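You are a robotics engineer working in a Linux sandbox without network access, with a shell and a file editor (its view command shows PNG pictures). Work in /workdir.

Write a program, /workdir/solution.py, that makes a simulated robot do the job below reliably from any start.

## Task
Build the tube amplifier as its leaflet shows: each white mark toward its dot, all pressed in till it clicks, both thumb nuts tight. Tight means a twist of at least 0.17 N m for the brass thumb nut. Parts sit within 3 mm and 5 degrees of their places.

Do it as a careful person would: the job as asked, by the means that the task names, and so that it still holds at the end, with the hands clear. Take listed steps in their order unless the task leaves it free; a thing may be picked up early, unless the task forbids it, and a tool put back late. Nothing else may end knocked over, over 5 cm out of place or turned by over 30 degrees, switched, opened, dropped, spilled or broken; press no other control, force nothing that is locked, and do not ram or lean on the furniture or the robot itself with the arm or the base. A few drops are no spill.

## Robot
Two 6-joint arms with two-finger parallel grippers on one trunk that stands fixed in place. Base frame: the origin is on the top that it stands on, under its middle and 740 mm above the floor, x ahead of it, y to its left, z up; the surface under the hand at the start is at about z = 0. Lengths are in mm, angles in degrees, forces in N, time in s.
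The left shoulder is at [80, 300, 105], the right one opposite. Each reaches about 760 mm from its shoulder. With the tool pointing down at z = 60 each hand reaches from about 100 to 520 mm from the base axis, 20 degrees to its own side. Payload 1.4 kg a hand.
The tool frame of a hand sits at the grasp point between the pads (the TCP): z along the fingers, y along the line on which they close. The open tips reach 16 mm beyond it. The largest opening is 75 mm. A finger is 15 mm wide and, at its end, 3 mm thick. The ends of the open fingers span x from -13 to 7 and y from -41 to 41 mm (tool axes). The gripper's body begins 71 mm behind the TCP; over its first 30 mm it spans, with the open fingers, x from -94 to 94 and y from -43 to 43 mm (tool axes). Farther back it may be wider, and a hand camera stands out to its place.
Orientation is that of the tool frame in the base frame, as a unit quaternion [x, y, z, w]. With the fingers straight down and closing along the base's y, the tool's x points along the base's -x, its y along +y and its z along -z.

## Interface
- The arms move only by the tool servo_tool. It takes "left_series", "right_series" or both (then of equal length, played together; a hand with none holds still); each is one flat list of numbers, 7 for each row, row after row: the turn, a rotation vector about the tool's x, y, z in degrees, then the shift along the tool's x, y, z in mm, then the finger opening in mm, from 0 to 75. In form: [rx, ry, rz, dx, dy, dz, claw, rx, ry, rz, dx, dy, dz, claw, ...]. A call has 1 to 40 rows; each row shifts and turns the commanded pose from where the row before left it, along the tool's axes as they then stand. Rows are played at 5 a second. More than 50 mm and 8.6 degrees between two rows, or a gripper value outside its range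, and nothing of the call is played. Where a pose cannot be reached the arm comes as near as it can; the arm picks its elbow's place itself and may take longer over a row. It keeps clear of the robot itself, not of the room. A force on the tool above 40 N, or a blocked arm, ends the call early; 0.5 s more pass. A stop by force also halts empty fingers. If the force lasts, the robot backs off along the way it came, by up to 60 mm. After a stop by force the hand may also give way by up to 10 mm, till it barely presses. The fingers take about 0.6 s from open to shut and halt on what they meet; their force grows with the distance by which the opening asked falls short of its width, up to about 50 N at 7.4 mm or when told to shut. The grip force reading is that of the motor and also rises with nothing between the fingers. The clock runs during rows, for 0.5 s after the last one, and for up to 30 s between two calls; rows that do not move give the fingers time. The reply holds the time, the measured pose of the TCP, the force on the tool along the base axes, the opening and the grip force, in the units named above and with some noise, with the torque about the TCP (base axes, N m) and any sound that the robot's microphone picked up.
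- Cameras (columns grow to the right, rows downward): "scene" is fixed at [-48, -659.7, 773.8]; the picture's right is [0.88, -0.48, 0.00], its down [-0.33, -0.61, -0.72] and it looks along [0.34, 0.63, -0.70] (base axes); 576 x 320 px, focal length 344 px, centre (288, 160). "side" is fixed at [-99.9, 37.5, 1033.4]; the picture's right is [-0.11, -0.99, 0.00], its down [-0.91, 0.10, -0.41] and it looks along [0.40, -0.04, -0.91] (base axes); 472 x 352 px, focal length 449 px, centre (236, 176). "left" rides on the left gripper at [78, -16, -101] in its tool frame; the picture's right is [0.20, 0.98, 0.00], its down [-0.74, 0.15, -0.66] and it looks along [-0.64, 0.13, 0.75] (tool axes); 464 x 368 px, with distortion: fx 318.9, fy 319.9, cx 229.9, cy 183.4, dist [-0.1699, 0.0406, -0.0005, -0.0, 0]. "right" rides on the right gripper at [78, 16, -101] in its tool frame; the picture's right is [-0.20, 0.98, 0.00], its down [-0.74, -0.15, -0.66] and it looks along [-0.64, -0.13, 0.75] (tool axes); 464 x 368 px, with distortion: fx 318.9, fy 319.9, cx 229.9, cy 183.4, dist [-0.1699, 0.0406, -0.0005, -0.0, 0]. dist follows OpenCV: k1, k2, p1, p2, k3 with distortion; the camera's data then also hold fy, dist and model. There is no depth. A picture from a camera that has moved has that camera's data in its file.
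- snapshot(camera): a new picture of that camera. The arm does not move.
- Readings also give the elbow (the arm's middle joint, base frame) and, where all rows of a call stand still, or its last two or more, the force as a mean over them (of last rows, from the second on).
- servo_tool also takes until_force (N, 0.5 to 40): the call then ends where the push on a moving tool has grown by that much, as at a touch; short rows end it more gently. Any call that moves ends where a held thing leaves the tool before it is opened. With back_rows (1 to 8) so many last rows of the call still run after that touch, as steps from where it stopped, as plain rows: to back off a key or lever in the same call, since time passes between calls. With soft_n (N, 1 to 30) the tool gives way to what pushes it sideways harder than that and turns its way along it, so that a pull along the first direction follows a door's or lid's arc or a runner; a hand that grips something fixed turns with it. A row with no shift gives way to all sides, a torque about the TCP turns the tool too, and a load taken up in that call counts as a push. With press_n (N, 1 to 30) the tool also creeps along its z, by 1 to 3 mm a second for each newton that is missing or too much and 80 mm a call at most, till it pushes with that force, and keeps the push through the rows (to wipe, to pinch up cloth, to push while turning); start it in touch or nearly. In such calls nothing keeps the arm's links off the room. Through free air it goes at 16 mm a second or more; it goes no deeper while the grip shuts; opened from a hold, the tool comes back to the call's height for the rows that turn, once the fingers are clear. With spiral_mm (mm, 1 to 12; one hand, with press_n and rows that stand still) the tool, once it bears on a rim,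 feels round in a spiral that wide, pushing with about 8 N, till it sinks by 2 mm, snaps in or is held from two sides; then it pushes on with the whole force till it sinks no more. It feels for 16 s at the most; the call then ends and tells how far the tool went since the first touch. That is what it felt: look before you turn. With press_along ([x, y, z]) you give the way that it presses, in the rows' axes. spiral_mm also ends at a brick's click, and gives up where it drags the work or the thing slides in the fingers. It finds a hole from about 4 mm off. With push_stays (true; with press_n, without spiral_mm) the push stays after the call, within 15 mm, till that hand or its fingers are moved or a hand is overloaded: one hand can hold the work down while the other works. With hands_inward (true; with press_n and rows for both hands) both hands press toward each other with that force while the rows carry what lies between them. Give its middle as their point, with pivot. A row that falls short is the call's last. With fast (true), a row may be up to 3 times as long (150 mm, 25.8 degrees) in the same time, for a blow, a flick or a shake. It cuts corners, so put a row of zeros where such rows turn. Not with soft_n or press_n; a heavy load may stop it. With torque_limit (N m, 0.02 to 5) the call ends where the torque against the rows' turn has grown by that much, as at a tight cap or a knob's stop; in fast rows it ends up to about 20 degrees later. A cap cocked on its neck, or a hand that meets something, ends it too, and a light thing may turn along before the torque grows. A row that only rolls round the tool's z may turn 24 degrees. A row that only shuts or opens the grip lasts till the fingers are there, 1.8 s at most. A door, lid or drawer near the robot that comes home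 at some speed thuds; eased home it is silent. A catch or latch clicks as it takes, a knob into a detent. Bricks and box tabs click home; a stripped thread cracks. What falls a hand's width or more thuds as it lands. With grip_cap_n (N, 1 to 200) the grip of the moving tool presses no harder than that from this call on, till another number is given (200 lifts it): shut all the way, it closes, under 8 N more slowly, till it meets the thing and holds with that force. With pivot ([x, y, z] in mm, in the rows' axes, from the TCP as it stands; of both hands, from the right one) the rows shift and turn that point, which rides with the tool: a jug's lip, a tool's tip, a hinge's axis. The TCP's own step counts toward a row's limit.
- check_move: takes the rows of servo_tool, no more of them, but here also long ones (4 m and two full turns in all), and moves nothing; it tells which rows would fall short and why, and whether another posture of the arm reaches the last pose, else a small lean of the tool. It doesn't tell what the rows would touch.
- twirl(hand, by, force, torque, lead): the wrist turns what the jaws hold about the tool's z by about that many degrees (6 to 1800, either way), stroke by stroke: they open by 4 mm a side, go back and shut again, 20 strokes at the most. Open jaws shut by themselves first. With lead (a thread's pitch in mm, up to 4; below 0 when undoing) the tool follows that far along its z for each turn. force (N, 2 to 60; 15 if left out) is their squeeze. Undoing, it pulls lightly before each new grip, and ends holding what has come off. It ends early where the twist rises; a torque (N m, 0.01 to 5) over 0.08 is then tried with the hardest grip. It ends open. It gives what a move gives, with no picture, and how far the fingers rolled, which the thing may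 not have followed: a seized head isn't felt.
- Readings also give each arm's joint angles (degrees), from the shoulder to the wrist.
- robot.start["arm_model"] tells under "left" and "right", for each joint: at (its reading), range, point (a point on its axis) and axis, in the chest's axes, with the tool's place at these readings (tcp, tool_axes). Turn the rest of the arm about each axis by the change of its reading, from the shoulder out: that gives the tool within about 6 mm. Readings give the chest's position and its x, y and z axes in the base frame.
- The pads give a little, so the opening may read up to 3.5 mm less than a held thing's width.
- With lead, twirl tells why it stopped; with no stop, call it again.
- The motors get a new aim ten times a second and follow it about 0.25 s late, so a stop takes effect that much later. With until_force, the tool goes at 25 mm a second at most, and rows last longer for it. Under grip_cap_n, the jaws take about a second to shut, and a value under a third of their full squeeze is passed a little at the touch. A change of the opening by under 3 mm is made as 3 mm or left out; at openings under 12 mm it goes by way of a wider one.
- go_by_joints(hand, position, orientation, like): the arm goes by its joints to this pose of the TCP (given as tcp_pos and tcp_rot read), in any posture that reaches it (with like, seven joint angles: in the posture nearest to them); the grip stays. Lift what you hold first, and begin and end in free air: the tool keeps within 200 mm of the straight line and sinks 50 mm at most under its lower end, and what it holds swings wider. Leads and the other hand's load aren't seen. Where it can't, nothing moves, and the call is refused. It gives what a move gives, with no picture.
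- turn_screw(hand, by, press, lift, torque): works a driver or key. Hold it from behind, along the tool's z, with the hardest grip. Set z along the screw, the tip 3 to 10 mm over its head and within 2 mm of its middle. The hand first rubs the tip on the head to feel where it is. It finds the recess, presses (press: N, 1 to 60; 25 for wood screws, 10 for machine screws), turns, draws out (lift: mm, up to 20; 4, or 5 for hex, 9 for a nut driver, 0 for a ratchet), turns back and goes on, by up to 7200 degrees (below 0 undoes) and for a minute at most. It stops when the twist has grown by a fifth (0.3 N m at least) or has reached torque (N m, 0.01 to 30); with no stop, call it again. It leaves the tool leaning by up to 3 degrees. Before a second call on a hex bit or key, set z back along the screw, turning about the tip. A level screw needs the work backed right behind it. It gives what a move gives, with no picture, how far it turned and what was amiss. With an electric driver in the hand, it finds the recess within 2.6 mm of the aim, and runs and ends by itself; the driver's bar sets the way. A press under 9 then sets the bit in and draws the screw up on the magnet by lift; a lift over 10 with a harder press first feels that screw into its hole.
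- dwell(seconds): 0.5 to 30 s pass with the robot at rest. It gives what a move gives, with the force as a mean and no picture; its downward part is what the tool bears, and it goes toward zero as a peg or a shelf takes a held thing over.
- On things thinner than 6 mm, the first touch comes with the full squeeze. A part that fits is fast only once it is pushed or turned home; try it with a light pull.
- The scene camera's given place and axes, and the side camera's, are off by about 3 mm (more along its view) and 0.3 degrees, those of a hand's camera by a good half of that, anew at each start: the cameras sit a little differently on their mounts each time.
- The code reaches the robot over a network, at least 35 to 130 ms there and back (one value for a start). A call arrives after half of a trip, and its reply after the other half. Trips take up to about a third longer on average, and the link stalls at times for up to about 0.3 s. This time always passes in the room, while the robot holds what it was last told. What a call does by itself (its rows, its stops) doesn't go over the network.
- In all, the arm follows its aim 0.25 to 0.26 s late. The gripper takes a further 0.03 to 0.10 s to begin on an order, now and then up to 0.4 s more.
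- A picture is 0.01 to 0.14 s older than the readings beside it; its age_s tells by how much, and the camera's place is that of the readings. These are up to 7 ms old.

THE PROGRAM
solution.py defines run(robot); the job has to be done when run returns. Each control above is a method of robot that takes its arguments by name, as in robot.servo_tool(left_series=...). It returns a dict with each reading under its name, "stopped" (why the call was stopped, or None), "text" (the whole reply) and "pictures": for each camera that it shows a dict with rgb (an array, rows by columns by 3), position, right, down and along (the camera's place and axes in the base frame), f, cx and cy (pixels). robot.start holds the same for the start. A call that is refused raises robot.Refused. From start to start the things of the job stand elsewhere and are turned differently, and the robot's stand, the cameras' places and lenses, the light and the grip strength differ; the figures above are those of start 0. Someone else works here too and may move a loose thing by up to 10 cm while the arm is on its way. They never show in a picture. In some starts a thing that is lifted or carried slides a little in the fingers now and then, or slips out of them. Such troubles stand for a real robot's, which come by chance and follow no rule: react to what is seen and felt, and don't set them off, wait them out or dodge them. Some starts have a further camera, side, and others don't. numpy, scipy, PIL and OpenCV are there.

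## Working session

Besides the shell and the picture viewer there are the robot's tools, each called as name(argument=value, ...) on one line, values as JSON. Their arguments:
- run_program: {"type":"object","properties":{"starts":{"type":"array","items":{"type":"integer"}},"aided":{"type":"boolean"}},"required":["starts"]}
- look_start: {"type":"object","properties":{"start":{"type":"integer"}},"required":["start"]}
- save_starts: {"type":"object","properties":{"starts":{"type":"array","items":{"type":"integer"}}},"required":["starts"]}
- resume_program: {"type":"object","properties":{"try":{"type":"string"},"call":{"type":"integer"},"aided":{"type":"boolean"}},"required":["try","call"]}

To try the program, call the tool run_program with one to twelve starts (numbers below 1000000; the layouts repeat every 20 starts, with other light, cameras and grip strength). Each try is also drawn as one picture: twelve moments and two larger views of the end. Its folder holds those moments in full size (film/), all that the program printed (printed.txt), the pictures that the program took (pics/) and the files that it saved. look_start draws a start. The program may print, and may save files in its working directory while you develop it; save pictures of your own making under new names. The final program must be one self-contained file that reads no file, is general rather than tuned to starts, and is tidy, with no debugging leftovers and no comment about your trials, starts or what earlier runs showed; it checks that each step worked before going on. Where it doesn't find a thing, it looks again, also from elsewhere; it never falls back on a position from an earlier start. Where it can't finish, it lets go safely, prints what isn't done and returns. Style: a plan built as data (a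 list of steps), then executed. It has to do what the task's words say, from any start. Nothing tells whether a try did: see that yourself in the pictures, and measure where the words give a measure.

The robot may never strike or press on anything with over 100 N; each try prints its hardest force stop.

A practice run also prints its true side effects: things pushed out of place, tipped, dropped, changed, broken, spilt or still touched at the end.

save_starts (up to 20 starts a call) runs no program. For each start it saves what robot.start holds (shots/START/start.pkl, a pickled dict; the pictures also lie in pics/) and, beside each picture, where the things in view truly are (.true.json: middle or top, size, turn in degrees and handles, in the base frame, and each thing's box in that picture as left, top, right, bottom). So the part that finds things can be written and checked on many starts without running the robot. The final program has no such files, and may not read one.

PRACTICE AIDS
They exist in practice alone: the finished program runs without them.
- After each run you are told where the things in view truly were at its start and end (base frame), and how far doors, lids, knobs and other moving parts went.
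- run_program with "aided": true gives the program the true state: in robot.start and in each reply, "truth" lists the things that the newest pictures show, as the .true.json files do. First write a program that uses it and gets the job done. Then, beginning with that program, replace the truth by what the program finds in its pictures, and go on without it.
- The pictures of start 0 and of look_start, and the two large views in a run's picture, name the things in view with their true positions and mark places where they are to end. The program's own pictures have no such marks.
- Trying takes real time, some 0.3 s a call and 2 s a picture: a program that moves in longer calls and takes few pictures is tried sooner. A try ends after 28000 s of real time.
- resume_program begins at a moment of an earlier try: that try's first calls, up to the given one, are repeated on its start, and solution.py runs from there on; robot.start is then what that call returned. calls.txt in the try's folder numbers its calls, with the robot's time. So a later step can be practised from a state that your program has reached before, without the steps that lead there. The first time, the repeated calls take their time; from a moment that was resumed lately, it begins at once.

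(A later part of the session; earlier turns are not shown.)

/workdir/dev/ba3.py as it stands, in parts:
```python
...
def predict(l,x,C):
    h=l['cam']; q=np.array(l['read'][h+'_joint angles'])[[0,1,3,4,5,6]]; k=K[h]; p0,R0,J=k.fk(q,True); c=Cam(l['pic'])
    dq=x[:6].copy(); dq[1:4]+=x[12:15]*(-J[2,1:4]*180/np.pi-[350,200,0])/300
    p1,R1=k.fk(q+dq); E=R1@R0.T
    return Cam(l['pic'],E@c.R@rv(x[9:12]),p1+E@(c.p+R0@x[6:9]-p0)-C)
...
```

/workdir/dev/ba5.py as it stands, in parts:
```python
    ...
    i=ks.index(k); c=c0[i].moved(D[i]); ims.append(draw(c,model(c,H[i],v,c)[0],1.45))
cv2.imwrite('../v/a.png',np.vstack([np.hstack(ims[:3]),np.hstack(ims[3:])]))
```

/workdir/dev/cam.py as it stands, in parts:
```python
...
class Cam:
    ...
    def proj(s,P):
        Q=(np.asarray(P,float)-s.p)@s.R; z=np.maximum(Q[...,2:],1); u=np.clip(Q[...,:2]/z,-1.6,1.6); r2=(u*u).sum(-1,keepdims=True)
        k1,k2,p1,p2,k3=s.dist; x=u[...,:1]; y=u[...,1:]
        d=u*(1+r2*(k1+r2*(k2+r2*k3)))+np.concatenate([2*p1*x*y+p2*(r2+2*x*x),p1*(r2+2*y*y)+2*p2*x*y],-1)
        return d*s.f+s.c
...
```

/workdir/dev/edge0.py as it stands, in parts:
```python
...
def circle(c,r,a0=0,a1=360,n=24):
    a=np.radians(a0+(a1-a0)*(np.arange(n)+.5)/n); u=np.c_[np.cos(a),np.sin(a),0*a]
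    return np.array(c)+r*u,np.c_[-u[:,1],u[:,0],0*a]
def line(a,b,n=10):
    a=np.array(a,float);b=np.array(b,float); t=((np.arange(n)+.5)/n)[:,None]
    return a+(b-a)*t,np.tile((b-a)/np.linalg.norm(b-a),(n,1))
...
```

View /workdir/v/a.png

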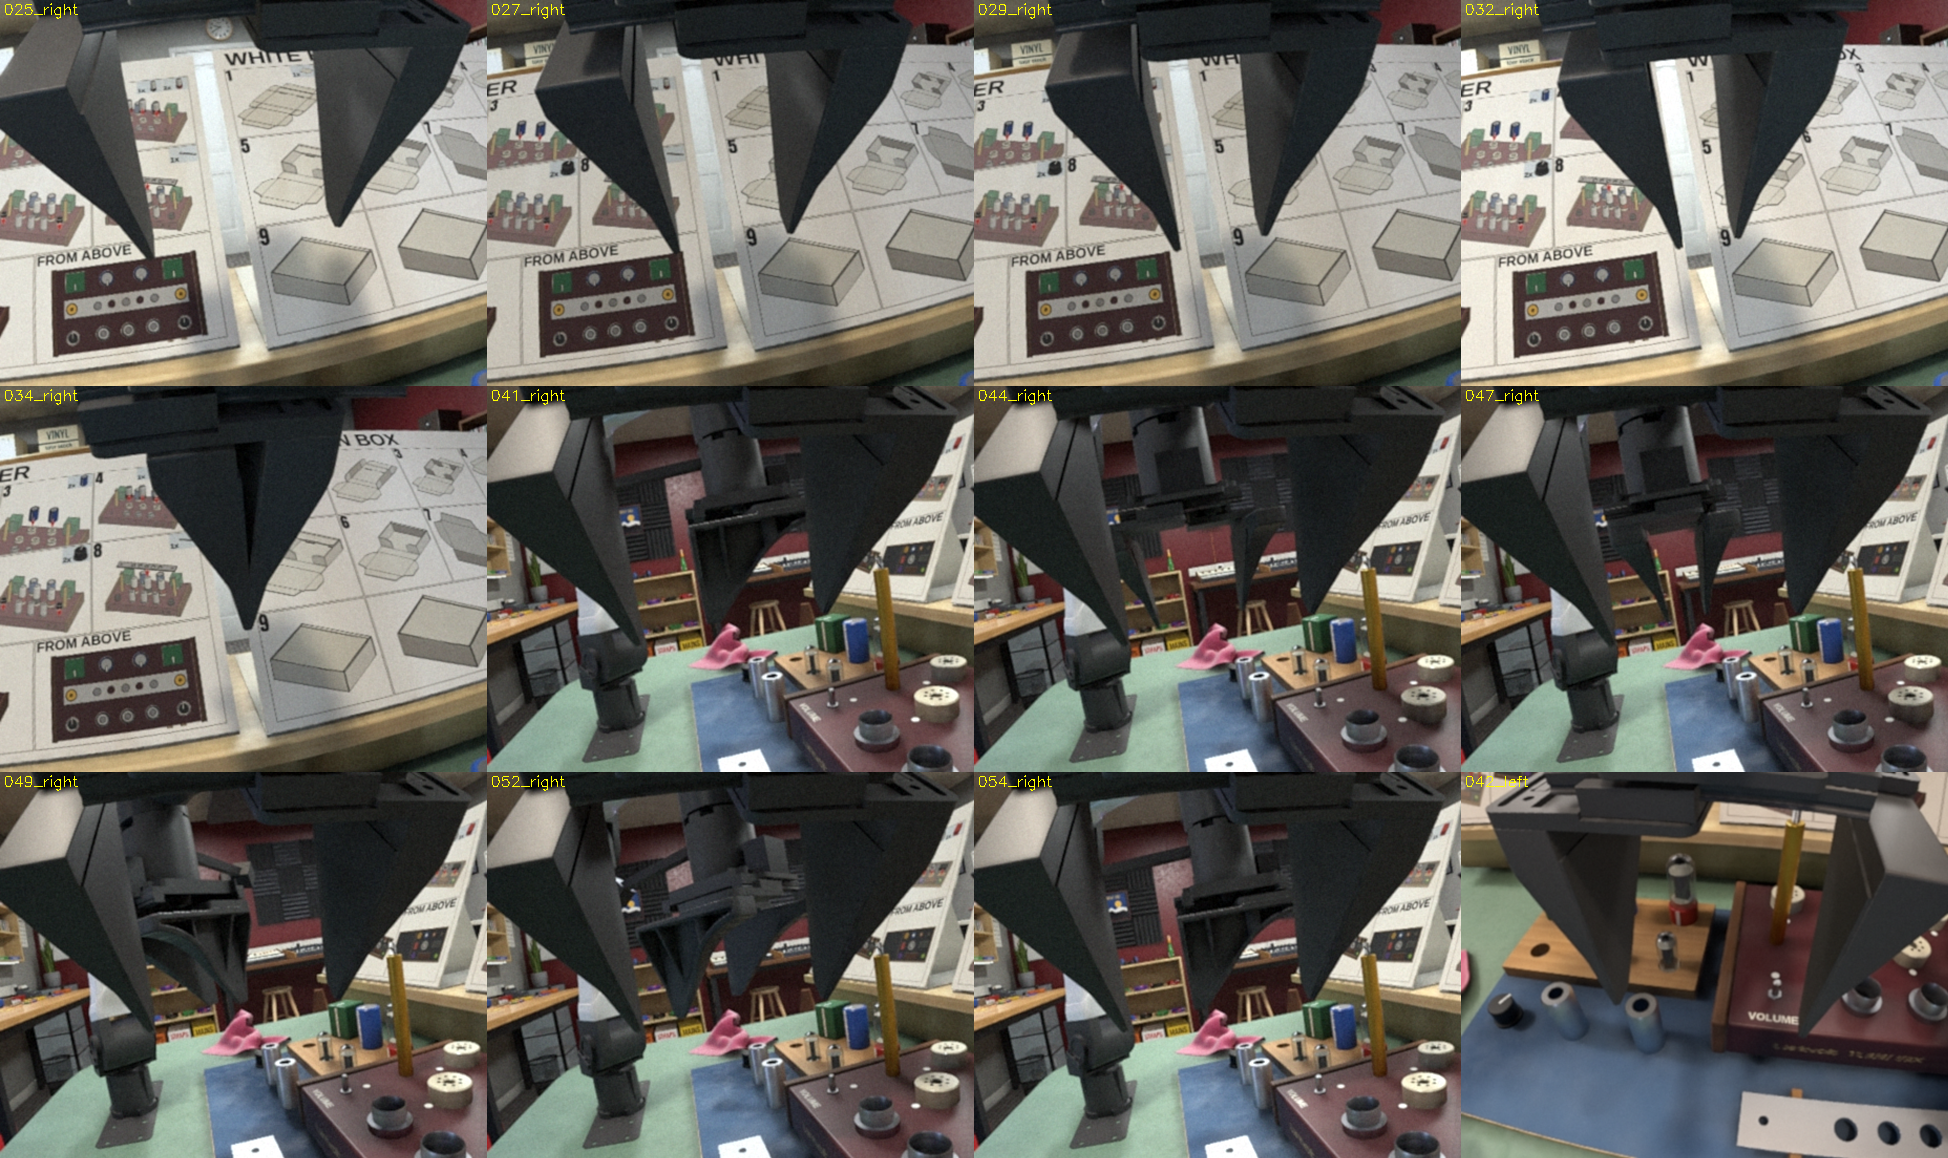

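```bash
cd /workdir/dev; cat > g1.py <<'E'
from ba3 import *
L=pickle.load(open('../runs/005_start8/log.pkl','rb')); x,_=pickle.load(open('ba3.pkl','rb'))
def truetool(l,h):
    xx=x[:15] if h=='left' else x[15:30]; q=np.array(l['read'][h+'_joint angles'])[[0,1,3,4,5,6]]; k=K[h]; p0,R0,J=k.fk(q,True)
    dq=xx[:6].copy(); dq[1:4]+=xx[12:15]*(-J[2,1:4]*180/np.pi-[350,200,0])/300
    return k.fk(q+dq)
ims=[]
for k,plane in((10,'x'),(16,'x'),(12,'y'),(13,'y')):
    l=L[k]; c=predict(l,x[15:30],np.zeros(3)); p,R=truetool(l,'left')
    a,b=np.meshgrid(np.arange(-120,120,.5),np.arange(-170,30,.5)); off=-l['read']['left_opening']/2
    Q=np.stack([a,0*a+off,b],-1) if plane=='x' else np.stack([0*a,a,b],-1)
    u=c.proj(Q@R.T+p).astype(np.float32); im=cv2.remap(c.rgb,u[...,0],u[...,1],cv2.INTER_CUBIC)[...,::-1]; im=(255*(im/255.)**.5).astype(np.uint8)
    for v in range(-120,120,20): cv2.line(im,(2*(v+120),0),(2*(v+120),400),(0,200,200),1); cv2.putText(im,str(v),(2*(v+120),395),0,.35,(0,0,255))
    for v in range(-160,30,20): cv2.line(im,(0,2*(v+170)),(480,2*(v+170)),(0,200,200),1); cv2.putText(im,str(v),(0,2*(v+170)),0,.35,(0,0,255))
    ims.append(cv2.resize(im,None,fx=1.5,fy=1.5,interpolation=cv2.INTER_CUBIC)); print(R.T@(c.p-p))
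cv2.imwrite('../v/a.png',np.vstack([np.hstack(ims[:2]),np.hstack(ims[2:])]))
E
python3 g1.py
```

```text
[  11.21 -310.25  -40.21]
[  10.59 -306.46  -42.03]
[-304.95  -15.53  -41.33]
[-306.39  -14.33  -37.98]
```

View /workdir/v/a.png

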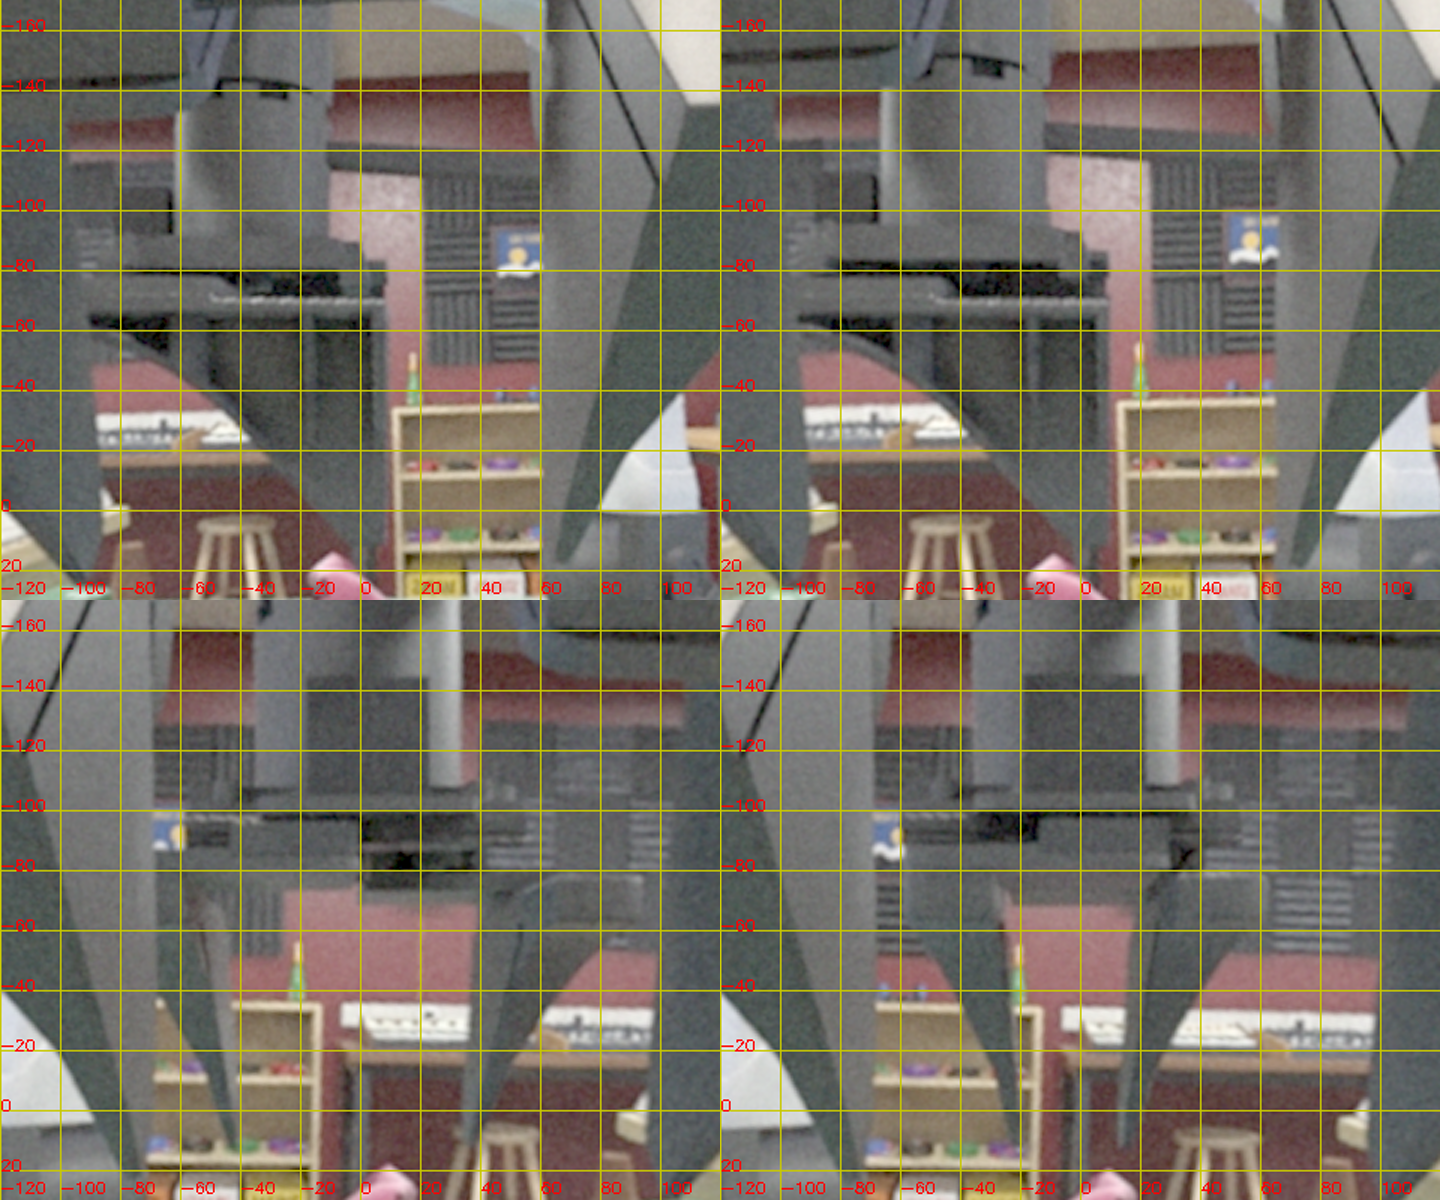

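```bash
cd /workdir
mkdir -p src; cat > src/a_base.py <<'E'
"""Builds the tube amplifier of the leaflet with two soft arms and their hand cameras.

The arms' readings are off by degrees, so each arm is first calibrated on the chassis, whose
shape is known. Every part is found by its outline, and steered into its place by a picture
that shows the part and the chassis together. Lengths are in mm, angles in degrees.
"""
import itertools
from dataclasses import dataclass, field

import cv2
import numpy as np
from scipy.optimize import least_squares
from scipy.spatial.transform import Rotation

UP = np.array([0.0, 0.0, 1.0])
HANDS = ("left", "right")


class Trouble(Exception):
    """A step did not go as it should."""


# ---------------------------------------------------------------- geometry

def turn(vector):
    """The rotation matrix of a rotation vector."""
    return cv2.Rodrigues(np.radians(np.asarray(vector, float)))[0]


def angles(rotation):
    """The rotation vector of a rotation matrix."""
    skew = (rotation - rotation.T)[[2, 0, 1], [1, 2, 0]] / 2
    sine, cosine = np.linalg.norm(skew), (np.trace(rotation) - 1) / 2
    if cosine < -0.9:
        return Rotation.from_matrix(rotation).as_rotvec(degrees=True)
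    return np.degrees(skew * (np.arctan2(sine, cosine) / sine if sine > 1e-9 else 1.0))


def frame(place=(0, 0, 0), rotation=np.eye(3)):
    pose = np.eye(4)
    pose[:3, :3], pose[:3, 3] = rotation, place
    return pose


def upright(place, yaw=0.0):
    return frame(place, turn(UP * yaw))


def tool_pose(place, yaw, lean):
    """Fingers down, closing level, and leaning away from the camera's side by lean."""
    return frame(place, turn(UP * yaw) @ turn([0, -lean, 0]) @ np.diag([-1.0, 1.0, -1.0]))


def inverse(pose):
    return frame(-pose[:3, 3] @ pose[:3, :3], pose[:3, :3].T)


def carry(pose, points):
    return np.asarray(points, float) @ pose[:3, :3].T + pose[:3, 3]


def shifted(pose, shift):
    return frame(pose[:3, 3] + shift, pose[:3, :3])


def nudged(pose, step):
    """The pose shifted by step[:3] and turned about its own origin by step[3:]."""
    return frame(pose[:3, 3] + step[:3], turn(step[3:]) @ pose[:3, :3])


def gap(start, end):
    """The step that nudges start into end."""
    return np.r_[end[:3, 3] - start[:3, 3], angles(end[:3, :3] @ start[:3, :3].T)]


def between(start, end, shift, swing):
    """Poses from start (left out) to end, at most shift and swing apart."""
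    step = gap(start, end)
    count = int(max(np.linalg.norm(step[:3]) / shift, np.linalg.norm(step[3:]) / swing)) + 1
    return [nudged(start, step * (i + 1) / count) for i in range(count)]


def wrap(angle):
    return (angle + 180.0) % 360.0 - 180.0


def bearing(vector):
    return float(np.degrees(np.arctan2(vector[1], vector[0])))


def yaw_of(pose):
    """The heading of an upright thing or of a hand whose fingers close level."""
    return wrap(bearing(pose[:3, 1]) - 90.0)


def lean_of(pose):
    return float(np.degrees(np.arctan2(-pose[2, 0], -pose[2, 2])))


def tilt_of(pose):
    return float(np.degrees(np.arccos(np.clip(pose[2, 2], -1, 1))))


E
cat > src/b_arm.py <<'E'
# ---------------------------------------------------------------- the arms

class Chain:
    """The kinematics of one arm, with a model of how its readings err."""

    # Joint offsets, sag of the three pitch joints, shift of the base, camera shift and turn.
    SPREAD = np.array([1.5] * 6 + [1.0] * 3 + [1.5] * 3 + [1.5] * 3 + [0.2] * 3)

    def __init__(self, model, chest):
        self.used = [i for i, axis in enumerate(model["axis"]) if any(axis)]
        self.home = np.array(model["at"])[self.used]
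        self.limits = np.array(model["range"])[self.used]
        self.points = carry(chest, np.array(model["point"])[self.used])
        axes = np.array(model["axis"])[self.used] @ chest[:3, :3].T
        self.axes = axes / np.linalg.norm(axes, axis=1, keepdims=True)
        tool_axes = Rotation.from_matrix(np.array(model["tool_axes"]).T).as_matrix()
        self.tool = chest @ frame(model["tcp"], tool_axes)
        self.home_levers = self.forward(self.home)[1][2, 1:4]
        self.errors = np.zeros(len(self.SPREAD))
        self.guess = self.home

    def forward(self, joints):
        """The tool's pose and its Jacobian."""
        rotation, shift, points, axes = np.eye(3), np.zeros(3), [], []
        for point, axis, angle in zip(self.points, self.axes, joints - self.home):
            points.append(rotation @ point + shift)
            axes.append(rotation @ axis)
            rotation = rotation @ turn(axis * angle)
            shift = points[-1] - rotation @ point
        pose = frame(shift, rotation) @ self.tool
        axes = np.array(axes)
        return pose, np.vstack([np.radians(np.cross(axes, pose[:3, 3] - points)).T, axes.T])

    def solve(self, pose):
        """Joint angles for a pose, whatever their limits, or None."""
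        for start in (self.guess, self.home):
            joints = start.copy()
            for _ in range(25):
                reached, jacobian = self.forward(joints)
                miss = gap(reached, pose)
                if np.abs(miss).max() < 0.02:
                    if self.margin(joints) > 0:
                        self.guess = joints
                    return joints
                step = np.linalg.solve(jacobian.T @ jacobian + 1e-3 * np.eye(6), jacobian.T @ miss)
                joints = joints + step * min(1.0, 20.0 / np.abs(step).max())
        return None

    def margin(self, joints):
        if joints is None:
            return -90.0
        return min((joints - self.limits[:, 0]).min(), (self.limits[:, 1] - joints).min())

    def offsets(self, jacobian, errors):
        offsets = errors[:6].copy()
        offsets[1:4] += errors[6:9] * (self.home_levers - jacobian[2, 1:4]) / np.radians(300.0)
        return offsets

    def correction(self, joints, errors=None):
        """The transform that takes a read pose to the true one."""
        errors = self.errors if errors is None else errors
        read, jacobian = self.forward(joints)
        true = self.forward(joints + self.offsets(jacobian, errors))[0]
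        return shifted(true, errors[9:12]) @ inverse(read)

    def mount(self, nominal, errors=None):
        """The camera's pose in the tool's frame."""
        return nudged(nominal, (self.errors if errors is None else errors)[12:])

    def joints_for(self, pose):
        """What the joints read when the tool truly is at this pose, or None."""
        joints = self.solve(shifted(pose, -self.errors[9:12]))
        if joints is None:
            return None
        return joints - self.offsets(self.forward(joints)[1], self.errors)

    def reaches(self, pose, margin=2.5):
        return self.margin(self.joints_for(pose)) >= margin


class Arm:
    """Moves one hand through true poses."""

    OPEN = 75.0

    def __init__(self, robot, name):
        self.robot, self.name, self.reply = robot, name, robot.start
        chest = frame(self.reply["chest position"], np.array(self.reply["chest axes"]).T)
        self.chain = Chain(robot.start["arm_model"][name], chest)
        self.base = self.chain.points[0]
        self.side = np.sign(self.base[1])
        self.aim = self.reading
        self.claw = self.opening
        self.lens = inverse(self.reading) @ picture_pose(robot.start["pictures"][name])

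    @property
    def reading(self):
        rotation = Rotation.from_quat(self.reply[self.name + "_tcp_rot"]).as_matrix()
        return frame(self.reply[self.name + "_tcp_pos"], rotation)

    @property
    def joints(self):
        return np.array(self.reply[self.name + "_joint angles"])[self.chain.used]

    @property
    def pose(self):
        return self.chain.correction(self.joints) @ self.reading

    @property
    def opening(self):
        return self.reply[self.name + "_opening"]

    @property
    def force(self):
        return np.array(self.reply[self.name + "_contact_force"])

    def as_read(self, pose):
        joints = self.chain.joints_for(pose)
        if joints is None:
            raise Trouble("a pose is out of the %s arm's reach" % self.name)
        return inverse(self.chain.correction(joints)) @ pose

    def play(self, aims, rest=0, **options):
        """Sends commanded poses as rows. Tells why the arm stopped early, if it did."""
        aims = list(aims) + [aims[-1] if len(aims) else self.aim] * rest
        for first in range(0, len(aims), 40):
            rows = []
            for aim in aims[first:first + 40]:
                step = inverse(self.aim) @ aim
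                rows += [*angles(step[:3, :3]), *step[:3, 3], self.claw]
                self.aim = aim
            series = {self.name + "_series": [round(float(value), 4) for value in rows]}
            self.reply = self.robot.servo_tool(**series, **options)
            if self.reply["stopped"] or "press_n" in options or "soft_n" in options:
                self.aim = self.reading
            if self.reply["stopped"]:
                return self.reply["stopped"]
        return None

    def move(self, *poses, step=20.0, swing=6.0, rest=0, **options):
        """Goes through true poses in straight lines."""
        aims = [self.aim]
        for pose in poses:
            aims += between(aims[-1], self.as_read(pose), step, swing)
        return self.play(aims[1:], rest, **options)

    def nudge(self, change, step=20.0, rest=0, **options):
        """Shifts and turns the commanded pose."""
        change = np.r_[change, np.zeros(6 - len(change))]
        return self.play(between(self.aim, nudged(self.aim, change), step, 6.0), rest, **options)

    def settle(self, pose, within=0.8, tries=5):
        """Works against the joints' friction till the hand is at the pose."""
        for _ in range(tries):
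            miss = gap(self.pose, pose)
            if np.linalg.norm(miss[:3]) < within and np.linalg.norm(miss[3:]) < 0.8:
                break
            if self.nudge(miss * [0.8, 0.8, 0.6, 0.6, 0.6, 0.6]):
                break
        return float(np.linalg.norm(gap(self.pose, pose)[:3]))

    def fingers(self, opening, rest=2, **options):
        self.claw = float(np.clip(opening, 0.0, self.OPEN))
        return self.play([], rest, **options)

    def look(self):
        """A picture of the hand's camera, placed by the calibrated readings."""
        picture = self.robot.snapshot(camera=self.name)["pictures"][self.name]
        view = View(picture)
        view.hand, view.joints, view.opening = self.name, self.joints, self.opening
        view.reading = picture_pose(picture) @ inverse(self.lens)
        view.mount = self.chain.mount(self.lens)
        view.pose = self.chain.correction(self.joints) @ view.reading @ view.mount
        return view


E
cat > src/c_view.py <<'E'
# ---------------------------------------------------------------- pictures and outlines

def picture_pose(picture):
    axes = np.array([picture["right"], picture["down"], picture["along"]]).T
    return frame(picture["position"], Rotation.from_matrix(axes).as_matrix())


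# A finger's corners in the tool's frame: x, distance outward from its pad, z.
FINGER = np.array([(8, -1, 17), (8, 4, 17), (-4, -1, 17), (-4, 4, 17), (8, -1, -20), (8, 12, -20),
                   (-38, -1, -20), (-38, 12, -20), (8, 21, -40), (-58, 21, -40), (-58, 0, -40),
                   (8, 0, -62), (8, 36, -62), (-92, 0, -62), (-92, 36, -62)], float)
RAIL_Z = -61.0


class View:
    """One picture with its camera."""

    def __init__(self, picture):
        self.rgb = np.asarray(picture["rgb"])
        self.image = cv2.GaussianBlur(self.rgb.astype(np.float32), (0, 0), 0.8)
        self.focal = np.array([picture["f"], picture.get("fy", picture["f"])])
        self.centre = np.array([picture["cx"], picture["cy"]])
        self.dist = np.array(picture.get("dist", np.zeros(5)), float)
        self.pose = picture_pose(picture)
        self.hand = self.joints = self.opening = self.reading = self.mount = None
        self.free = None

    @property
    def eye(self):
        return self.pose[:3, 3]

    @property
    def tool(self):
        return self.pose @ inverse(self.mount)

    def bend(self, flat):
        k1, k2, p1, p2, k3 = self.dist
        x, y = flat[..., 0], flat[..., 1]
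        r2 = x * x + y * y
        skew = np.stack([2 * p1 * x * y + p2 * (r2 + 2 * x * x),
                         p1 * (r2 + 2 * y * y) + 2 * p2 * x * y], -1)
        return (1 + r2 * (k1 + r2 * (k2 + r2 * k3)))[..., None], skew

    def pixels(self, points, pose=None):
        pose = self.pose if pose is None else pose
        local = (np.asarray(points, float) - pose[:3, 3]) @ pose[:3, :3]
        flat = np.clip(local[..., :2] / np.maximum(local[..., 2:], 1.0), -1.6, 1.6)
        scale, skew = self.bend(flat)
        return (flat * scale + skew) * self.focal + self.centre

    def rays(self, pixels):
        """Lines of sight in the camera's frame."""
        flat = bent = (np.asarray(pixels, float) - self.centre) / self.focal
        for _ in range(10):
            scale, skew = self.bend(flat)
            flat = (bent - skew) / scale
        return np.concatenate([flat, np.ones_like(flat[..., :1])], -1)

    def at_height(self, pixels, height):
        rays = self.rays(pixels) @ self.pose[:3, :3].T
        return self.eye + rays * (height - self.eye[2]) / np.minimum(rays[..., 2:], -1e-3)

    def finger_mask(self):
        """Which pixels show something else than the hand itself."""
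        mask = np.ones(self.rgb.shape[:2], np.uint8)
        solids = [np.array([(x, y, z) for x in (-94, 10) for y in np.linspace(-75, 75, 13)
                            for z in (RAIL_Z, -110)])]
        for side in (-1, 1):
            corners = (FINGER + [0, self.opening / 2, 0]) * [1, side, 1]
            solids += [corners[:8], corners[4:11], corners[[4, 6, 8, 9, 10, 11, 12, 13, 14]]]
        for solid in solids:
            hull = cv2.convexHull(np.round(self.pixels(solid, self.mount)).astype(np.int32))
            cv2.fillConvexPoly(mask, hull, 0)
        mask[[0, -1]] = mask[:, [0, -1]] = 0
        return cv2.erode(mask, np.ones((5, 5), np.uint8)) > 0

    def shows(self, pixels):
        if self.free is None:
            self.free = self.finger_mask()
        return lookup(self.free, pixels)

    def colours(self, pixels):
        flat = np.asarray(pixels, np.float32).reshape(-1, pixels.shape[-2], 2)
        colours = cv2.remap(self.image, flat, None, cv2.INTER_CUBIC, borderMode=cv2.BORDER_REPLICATE)
        return colours.reshape(*pixels.shape[:-1], 3)

    def edges(self, points, tangents, reach, pose=None):
        """The nearest strong edge across each outline point: its pixel, normal and strength."""
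        start = self.pixels(points, pose)
        along = self.pixels(points + 0.2 * tangents, pose) - start
        along /= np.linalg.norm(along, axis=1, keepdims=True) + 1e-9
        normal = along[:, ::-1] * [1, -1]
        steps = np.arange(-reach - 1.25, reach + 1.3, 0.25)
        line = start[:, None] + normal[:, None] * steps[:, None]
        profile = sum(self.colours(line + k * along[:, None]) for k in (-1.5, 0, 1.5)) / 3
        slope = np.linalg.norm(profile[:, 8:] - profile[:, :-8], axis=2)
        steps = steps[4:-4]
        peak = (slope[:, 1:-1] >= slope[:, :-2]) & (slope[:, 1:-1] >= slope[:, 2:])
        merit = peak * slope[:, 1:-1] / (1 + (steps[1:-1] / (0.7 * reach)) ** 2)
        best = merit.argmax(1)
        rows = np.arange(len(best))
        level = profile[rows, best + 5].mean(1)
        strength = peak[rows, best] * slope[rows, best + 1] / (12 + 0.12 * level)
        return start + normal * steps[best + 1, None], normal, strength


def lookup(table, pixels):
    """A table's entries at pixels; those outside get its border's."""
    x = np.clip(np.rint(pixels[..., 0]), 0, table.shape[1] - 1).astype(int)
    y = np.clip(np.rint(pixels[..., 1]), 0, table.shape[0] - 1).astype(int)
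    return table[y, x]


def arc(centre, radius, middle=0.0, half=180.0, spacing=3.0):
    """Points and tangents of a level arc."""
    count = max(4, int(np.radians(2 * half) * radius / spacing))
    turns = np.radians(middle + half * (2 * (np.arange(count) + 0.5) / count - 1))
    x, y, zero = np.cos(turns), np.sin(turns), np.zeros(count)
    return np.c_[centre[0] + radius * x, centre[1] + radius * y, centre[2] + zero, -y, x, zero]


def stroke(start, end, spacing=3.0):
    """Points and tangents of a straight line."""
    start, end = np.array(start, float), np.array(end, float)
    length = np.linalg.norm(end - start)
    count = max(1, int(length / spacing))
    points = start + (end - start) * ((np.arange(count) + 0.5) / count)[:, None]
    return np.c_[points, np.tile((end - start) / length, (count, 1))]


def flanks(eye, centre, radius, low, high, spacing=3.0):
    """The two sides of an upright cylinder as the eye sees them."""
    toward = eye[:2] - centre[:2]
    half = np.degrees(np.arccos(min(1.0, radius / np.linalg.norm(toward))))
    sides = [np.r_[centre[:2], 0] + turn(UP * (bearing(toward) + s * half))[:, 0] * radius
             for s in (-1, 1)]
    return np.vstack([stroke(side + UP * low, side + UP * high, spacing) for side in sides])


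def near_rim(eye, centre, radius, half=80.0, spacing=3.0):
    return arc(centre, radius, bearing(eye[:2] - centre[:2]), half, spacing)


def far_rim(eye, centre, radius, half=85.0, spacing=3.0):
    return arc(centre, radius, bearing(eye[:2] - centre[:2]) + 180, half, spacing)


def hidden(eye, points, pillars):
    """Which points lie behind upright cylinders (x, y, radius, low, high)."""
    covered = np.zeros(points.shape[:-1], bool)
    sight = points - eye
    square = (sight[..., :2] ** 2).sum(-1) + 1e-9
    for x, y, radius, low, high in pillars:
        nearest = sight[..., :2] @ ([x, y] - eye[:2]) / square
        spread = nearest ** 2 - (np.sum(([x, y] - eye[:2]) ** 2) - radius ** 2) / square
        half = np.sqrt(np.maximum(spread, 0))
        enter, leave = np.maximum(nearest - half, 0), np.minimum(nearest + half, 1)
        first, last = eye[2] + sight[..., 2] * enter, eye[2] + sight[..., 2] * leave
        covered |= ((leave > enter) & (np.minimum(first, last) < high)
                    & (np.maximum(first, last) > low))
    return covered


@dataclass
class Fit:
    pose: np.ndarray
    support: float = 0.0
    count: int = 0
    weight: np.ndarray = None


def fit_outline(view, pose, outline, spread, reaches, pillars=(), spots=None, prior=None):
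    """Moves a thing from pose till its outline lies on the picture's edges.

    outline(eye) gives points and tangents in the thing's frame. spread tells how far the thing
    may lie from the prior pose: six deviations, or a whitening matrix. spots pairs points of
    the thing with the pixels that may show them.
    """
    prior = pose if prior is None else prior
    whiten = np.diag(1 / np.asarray(spread, float)) if np.ndim(spread) == 1 else spread
    marks, blobs = spots if spots and len(spots[1]) else (np.zeros((0, 3)), np.zeros((1, 2)))
    fit = Fit(pose)
    for reach in reaches:
        shape = outline(carry(inverse(fit.pose), view.eye))
        points = carry(fit.pose, shape[:, :3])
        seen = view.shows(view.pixels(points)) & ~hidden(view.eye, points, pillars)
        if seen.sum() < 8:
            return Fit(pose)
        found, normal, strength = view.edges(points[seen], shape[seen, 3:] @ fit.pose[:3, :3].T,
                                             reach)
        trust = np.clip(strength - 0.3, 0, 1)
        apart = np.linalg.norm(view.pixels(carry(fit.pose, marks))[:, None] - blobs, axis=2)
        close = apart.min(1) < 1.5 * reach
        model = np.vstack([shape[seen, :3], marks[close], marks[close]])
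        found = np.vstack([found] + [blobs[apart.argmin(1)[close]]] * 2)
        normal = np.vstack([normal, np.repeat(np.eye(2), close.sum(), 0)])
        trust = np.r_[trust, np.full(2 * close.sum(), 10.0)]

        def misses(moved):
            return ((view.pixels(carry(moved, model)) - found) * normal).sum(1)

        steps = np.eye(6) * 0.01
        slopes = np.array([misses(nudged(fit.pose, step)) for step in steps]).T
        slopes = (slopes - misses(fit.pose)[:, None]) / 0.01
        for _ in range(5):
            miss = misses(fit.pose)
            weights = trust / (1 + (miss / (0.25 * reach)) ** 2) / (0.4 + 0.2 * reach) ** 2
            fit.weight = slopes.T @ (slopes * weights[:, None])
            pull = slopes.T @ (weights * miss) + whiten.T @ whiten @ gap(prior, fit.pose)
            fit.pose = nudged(fit.pose, -np.linalg.solve(fit.weight + whiten.T @ whiten, pull))
        on_edge = (np.abs(misses(fit.pose)) < 1.0) & (trust > 0.2)
        fit.count = int(on_edge.sum())
        fit.support = float(on_edge.mean())
    return fit


def white_dots(view):
    """The pixels of small white spots on a reddish ground."""
    light = view.image.min(2)
    ground = cv2.morphologyEx(light, cv2.MORPH_OPEN,
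                              cv2.getStructuringElement(cv2.MORPH_ELLIPSE, (25, 25)))
    ground = np.minimum(ground, cv2.medianBlur(light.astype(np.uint8), 31))
    peak = cv2.dilate(light, np.ones((5, 5), np.uint8))
    bright = (light > (peak + ground) / 2) & (peak > 1.5 * ground + 20)
    dots = []
    for x, y, w, h, area in cv2.connectedComponentsWithStats(bright.astype(np.uint8))[2][1:]:
        window = np.s_[y - 3:y + h + 3, x - 3:x + w + 3]
        if (not 8 <= area <= 450 or area < 0.58 * w * h or max(w, h) > 2.4 * min(w, h)
                or min(x, y) < 3 or light[window].shape != (h + 6, w + 6)):
            continue
        patch = view.image[window]
        ring = np.r_[patch[0], patch[-1], patch[:, 0], patch[:, -1]]
        around, top = np.median(ring, 0), light[window].max()
        if (around[0] < 1.1 * around[1]
                or np.percentile(ring.min(1), 92) > 0.7 * around.min() + 0.3 * top):
            continue
        mass = np.clip((light[window] - around.min()) / (top - around.min()) * 2.5 - 0.75, 0, 1)
        rows, columns = np.mgrid[window]
        dots.append([(mass * columns).sum() / mass.sum(), (mass * rows).sum() / mass.sum()])
    return np.array(dots).reshape(-1, 2)


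E
cat > src/d_chassis.py <<'E'
# ---------------------------------------------------------------- the chassis

# The kit's measures. The chassis' frame lies on its top at the middle socket, x to the rear.
MAT_Z, RACK_Z, DECK_Z = 9.0, 25.5, 61.0
DOTS = np.array([(32, 115, 0), (39, 40, 0), (39, -40, 0), (32, -115, 0), (-21, 65, 0), (-21, 0, 0),
                 (-21, -65, 0), (-42.5, 125, 0), (-42.5, -125, 0)], float)
SOCKETS = [(60, 115), (60, 40), (60, -40), (60, -115), (0, 65), (0, 0), (0, -65)]
COLLARS = [(-61.3, 56), (-61.3, 0), (-61.3, -56)]
SHAFTS = [(-63, 125), (-63, -125)]
POSTS = [(0, 125), (0, -125)]
SOCKET_R, SOCKET_Z = 16.75, 14.6
FLANGE_R, FLANGE_Z, COLLAR_R, COLLAR_Z = 16.05, 6.6, 11.3, 18.9
POST_R, POST_Z, STUD_R, STUD_Z = 6.8, 110.0, 3.0, 125.0


def chassis_outline(eye, covered=()):
    """The edges of the sockets, collars and posts; covered names those that hold a part."""
    shapes = []
    for socket in SOCKETS:
        shapes += [near_rim(eye, np.r_[socket, 0], SOCKET_R, 70),
                   flanks(eye, np.array(socket), SOCKET_R, 2, SOCKET_Z - 2)]
        if socket not in covered:
            shapes.append(far_rim(eye, np.r_[socket, SOCKET_Z], SOCKET_R))
    shapes += [near_rim(eye, np.r_[collar, FLANGE_Z], FLANGE_R, 100) for collar in COLLARS]
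    shapes += [flanks(eye, np.array(post), POST_R, 8, POST_Z - 5, 8) for post in POSTS]
    return np.vstack(shapes)


def chassis_guesses(view, dots):
    """Poses of the chassis that put three or more of its dots on dots in the picture."""
    flat = view.at_height(dots, DECK_Z)
    near = np.linalg.norm(flat - view.eye, axis=1) < 480
    dots, seen, known = dots[near], flat[near, :2] @ [1, 1j], DOTS[:, :2] @ [1, 1j]
    matches = {}
    for i, j in itertools.combinations(range(len(seen)), 2):
        for a, b in itertools.permutations(range(len(known)), 2):
            factor = (seen[i] - seen[j]) / (known[a] - known[b])
            if abs(abs(factor) - 1) > 0.3 or abs(np.angle(factor, deg=True)) > 50:
                continue
            origin = seen[i] - factor * known[a]
            apart = np.abs((known * factor + origin)[:, None] - seen)
            pairs = tuple((k, apart[k].argmin()) for k in np.flatnonzero(apart.min(1) < 11))
            if len(pairs) >= 3:
                matches[pairs] = upright([origin.real, origin.imag, DECK_Z],
                                         np.angle(factor, deg=True))
    guesses = []
    for pairs in sorted(matches, key=len, reverse=True)[:25]:
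        marks, blobs = (list(indices) for indices in zip(*pairs))

        def misses(step):
            moved = view.pixels(carry(nudged(matches[pairs], step), DOTS[marks]))
            return np.r_[(moved - dots[blobs]).ravel() / 0.5, step / [99, 99, 20, 4, 4, 99]]

        best = least_squares(misses, np.zeros(6), loss="soft_l1", max_nfev=25)
        pose = nudged(matches[pairs], best.x)
        apart = np.linalg.norm(view.pixels(carry(pose, DOTS))[:, None] - dots, axis=2).min(1)
        if tilt_of(pose) < 12:
            guesses.append(((apart < 1.5).sum() - best.cost / 50, pose))
    return [pose for _, pose in sorted(guesses, key=lambda guess: -guess[0])[:3]]


def find_chassis(view, pillars=(), covered=()):
    """The chassis' pose as this view has it, with no earlier knowledge; or None."""
    dots = white_dots(view)
    fits = [fit_outline(view, pose, lambda eye: chassis_outline(eye, covered),
                        [30, 30, 20, 4, 4, 10], (5, 3, 2), pillars, (DOTS, dots))
            for pose in chassis_guesses(view, dots)]
    fits = [fit for fit in fits if fit.support > 0.55 and fit.count > 70]
    return max(fits, key=lambda fit: fit.count, default=None)


def calibrate(arms, sightings):
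    """Fits the arms' error models and the chassis' pose to views of the chassis."""
    size = len(Chain.SPREAD)
    first = sightings[0][0].pose @ sightings[0][1]

    def misses(values):
        chassis = upright([*values[-3:-1], DECK_Z], values[-1])
        errors = dict(zip(HANDS, values[:-3].reshape(2, size)))
        parts = [errors[hand] / Chain.SPREAD for hand in HANDS]
        for view, seen in sightings:
            arm, error = arms[view.hand], errors[view.hand]
            camera = (arm.chain.correction(view.joints, error) @ view.reading
                      @ arm.chain.mount(arm.lens, error))
            parts.append(gap(camera, chassis @ inverse(seen)) / ([0.7] * 3 + [0.18] * 3))
        return np.concatenate(parts)

    start = np.r_[[*arms["left"].chain.errors, *arms["right"].chain.errors], first[:2, 3],
                  yaw_of(first)]
    values = least_squares(misses, start, loss="soft_l1", f_scale=3.0, max_nfev=8).x
    for hand, errors in zip(HANDS, values[:-3].reshape(2, size)):
        arms[hand].chain.errors = errors
    return upright([*values[-3:-1], DECK_Z], values[-1])


E
cat > dev/hooks.py <<'E'


# ---- development only
import pickle as _pickle, sys as _sys, time as _time
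np.set_printoptions(suppress=True, linewidth=220, precision=1)
_LOG = []
_OUT = [None]
def say(*a):
    if _OUT[0] is None: _OUT[0] = open('out.txt', 'w')
    print(*a, file=_OUT[0], flush=True)
class _Robot:
    def __init__(s, r): s.r = r; s.start = r.start; s.Refused = r.Refused; s.n = 0; s.truth = r.start.get('truth'); s.calls = open('io.txt', 'w')
    def __getattr__(s, name):
        f = getattr(s.r, name)
        def call(**k):
            r = f(**k); s.n += 1
            if r.get('truth'): s.truth = r['truth']
            h = 'left' if 'left_series' in k else 'right' if 'right_series' in k else k.get('hand')
            extra = [l for l in r['text'].split('\n') if not l.startswith(('left_', 'right_', 'chest', 't:', 'taken', 'left joints', 'right joints'))]
            if h and name != 'check_move':
                print(s.n, r['t'], name[:5], h, len(k.get(h + '_series', [])) // 7, {a: (np.round(b, 2).tolist()) for a, b in k.items() if 'series' not in a and a != 'hand'}, r[h + '_tcp_pos'], 'F', r[h + '_contact_force'], 'M', r[h + '_wrist_torque'], 'g', r[h + '_opening'], r[h + '_finger_force'], *extra, file=s.calls, flush=True)
            else: print(s.n, name, k.get('camera', ''), *extra, file=s.calls, flush=True)
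            return r
        return call
_look = Arm.look
def _look2(s):
    v = _look(s); v.n = s.robot.n
    _LOG.append(dict(n=v.n, hand=v.hand, joints=v.joints, opening=v.opening, reading=v.reading, mount=v.mount, pose=v.pose.copy(), rgb=v.rgb, truth=s.robot.truth, notes={}))
    v.log = _LOG[-1]
    return v
Arm.look = _look2
_run = run
def run(robot):
    t0 = _time.time(); r = _Robot(robot)
    try: _run(r)
    finally:
        _pickle.dump(_LOG, open('log.pkl', 'wb')); say('real', round(_time.time() - t0), 'calls', r.n)
E
cat > build.sh <<'E'
#!/bin/bash
# build.sh [files after src/[a-y]*.py]; "final" = no hooks
cd /workdir
if [ "$1" = final ]; then cat src/[a-z]_*.py > solution.py; else cat src/[a-y]_*.py "${@:-src/z_run.py}" dev/hooks.py > solution.py; fi
cat src/[a-y]_*.py > dev/lib.py; python3 -m py_compile solution.py
E
chmod +x build.sh; cat src/[a-y]_*.py > dev/lib.py
cat > dev/dv.py <<'E'
import pickle, glob, sys, time
from lib import *
np.set_printoptions(suppress=True,linewidth=220,precision=2)
PIC=dict(f=318.9,fy=319.9,cx=229.9,cy=183.4,dist=[-0.1699,0.0406,-0.0005,0,0],right=[1,0,0],down=[0,1,0],along=[0,0,1],position=[0,0,0])
def rundir(n): return sorted(glob.glob('/workdir/runs/%03d_*'%int(n)))[0]
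def mkview(l):
    v=View(dict(PIC,rgb=l['rgb']))
    for k in('n','hand','joints','opening','reading','mount','pose','truth','notes'): setattr(v,k,l[k])
    return v
def load(n): return {l['n']:mkview(l) for l in pickle.load(open(rundir(n)+'/log.pkl','rb'))}
def big(v,s=2): return cv2.resize(np.ascontiguousarray(v.rgb[::-1,::-1,::-1]),None,fx=s,fy=s,interpolation=cv2.INTER_CUBIC)
def dots(im,px,col=(0,255,255),r=1):
    s=im.shape[1]/464
    for u in px: cv2.circle(im,(int(((463.5-u[0])*s-.5)*16),int(((367.5-u[1])*s-.5)*16)),int(16*r),col,-1,cv2.LINE_AA,4)
    return im
def label(im,t): cv2.putText(im,str(t),(3,14),0,.5,(0,255,255),1); return im
def sheet(ims,cols,out='/workdir/v/a.png'):
    H=max(i.shape[0] for i in ims); W=max(i.shape[1] for i in ims)
    ims=[cv2.copyMakeBorder(i,0,H-i.shape[0],0,W-i.shape[1],0) for i in ims]
    while len(ims)%cols: ims.append(ims[0]*0)
    cv2.imwrite(out,np.vstack([np.hstack(ims[r:r+cols]) for r in range(0,len(ims),cols)]))
class FakeRobot:
    def __init__(s,n=0): s.start=pickle.load(open(f'/workdir/shots/{n}/start.pkl','rb'))
E
cd dev; python3 - <<'E'
from dv import *
r=FakeRobot(8); arms={h:Arm(r,h) for h in HANDS}
def old(l):
    v=View(l['pic']); a=arms[l['cam']]; v.hand=l['cam']; v.joints=np.array(l['read'][v.hand+'_joint angles'])[a.chain.used]; v.opening=l['read'][v.hand+'_opening']; v.mount=a.lens; v.reading=v.pose@inverse(a.lens); return v
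L=pickle.load(open('../runs/004_start8/log.pkl','rb')); S=[]
t=time.time()
for k in list(range(2,17))+list(range(31,43)):
    v=old(L[k]); f=find_chassis(v); print(k,len(white_dots(v)),f and (f.count,round(f.support,2),f.pose[:3,3].round(0)),end='; ')
    if f: S.append((v,inverse(v.pose)@f.pose))
print(time.time()-t); C=calibrate(arms,S); print(time.time()-t,C[:3,3],yaw_of(C),*[a.chain.errors for a in arms.values()],sep='\n')
G=np.array([gap(arms[v.hand].chain.correction(v.joints)@v.reading@arms[v.hand].chain.mount(arms[v.hand].lens),C@inverse(s)) for v,s in S]); print(G.std(0),abs(G).max(0))
L=pickle.load(open('../runs/005_start8/log.pkl','rb')); ims=[]
for k in(0,2,4,5,7,9):
    v=old(L[k]); v.mount=arms[v.hand].chain.mount(v.mount); m=v.finger_mask(); im=big(v,1); e=(cv2.morphologyEx(m.astype(np.uint8),cv2.MORPH_GRADIENT,np.ones((2,2)))>0)[::-1,::-1]; im[e]=(0,255,255); ims.append(im)
sheet(ims,3)
E
```

```text
2 13 (237, 0.92, array([352., -15.,  68.])); 3 16 (237, 0.92, array([350., -16.,  65.])); 4 11 (234, 0.91, array([352., -19.,  65.])); 5 9 (237, 0.92, array([351., -17.,  64.])); 6 8 (209, 0.86, array([352., -18.,  64.])); 7 8 (187, 0.89, array([354., -21.,  66.])); 8 10 (183, 0.92, array([352., -19.,  67.])); 9 5 (188, 0.91, array([355., -21.,  66.])); 10 3 None; 11 6 (164, 0.87, array([356., -21.,  65.])); 12 12 (231, 0.89, array([352., -17.,  66.])); 13 12 (181, 0.89, array([349., -17.,  65.])); 14 9 (171, 0.89, array([347., -18.,  60.])); 15 9 (109, 0.9, array([351., -19.,  68.])); 16 5 None; 31 7 (220, 0.9, array([350., -27.,  59.])); 32 9 (197, 0.88, array([356., -29.,  60.])); 33 8 (183, 0.84, array([357., -31.,  60.])); 34 4 (200, 0.9, array([357., -32.,  60.])); 35 3 None; 36 5 (169, 0.93, array([355., -33.,  61.])); 37 9 (242, 0.9, array([354., -32.,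  59.])); 38 10 (242, 0.9, array([354., -32.,  59.])); 39 10 (242, 0.9, array([354., -32.,  59.])); 40 9 (128, 0.9, array([355., -27.,  58.])); 41 4 None; 42 5 None; 5.717032194137573
6.442427635192871
[351.49 -17.16  61.  ]
1.312366558404392
[-0.59 -1.15  1.46  0.72  1.64 -0.55 -0.18  0.2   0.15 -0.56  0.86 -0.47  0.51  0.43  0.39  0.13 -0.75 -0.87]
[ 1.17  1.75 -1.45  1.08  1.39  0.37 -0.2  -0.18  0.2   0.69  1.02  0.78 -0.87  0.66 -0.72  1.25  0.42 -0.82]
[3.98 1.36 1.34 0.26 0.55 1.12] [7.37 4.06 2.81 0.6  1.49 2.48]
```

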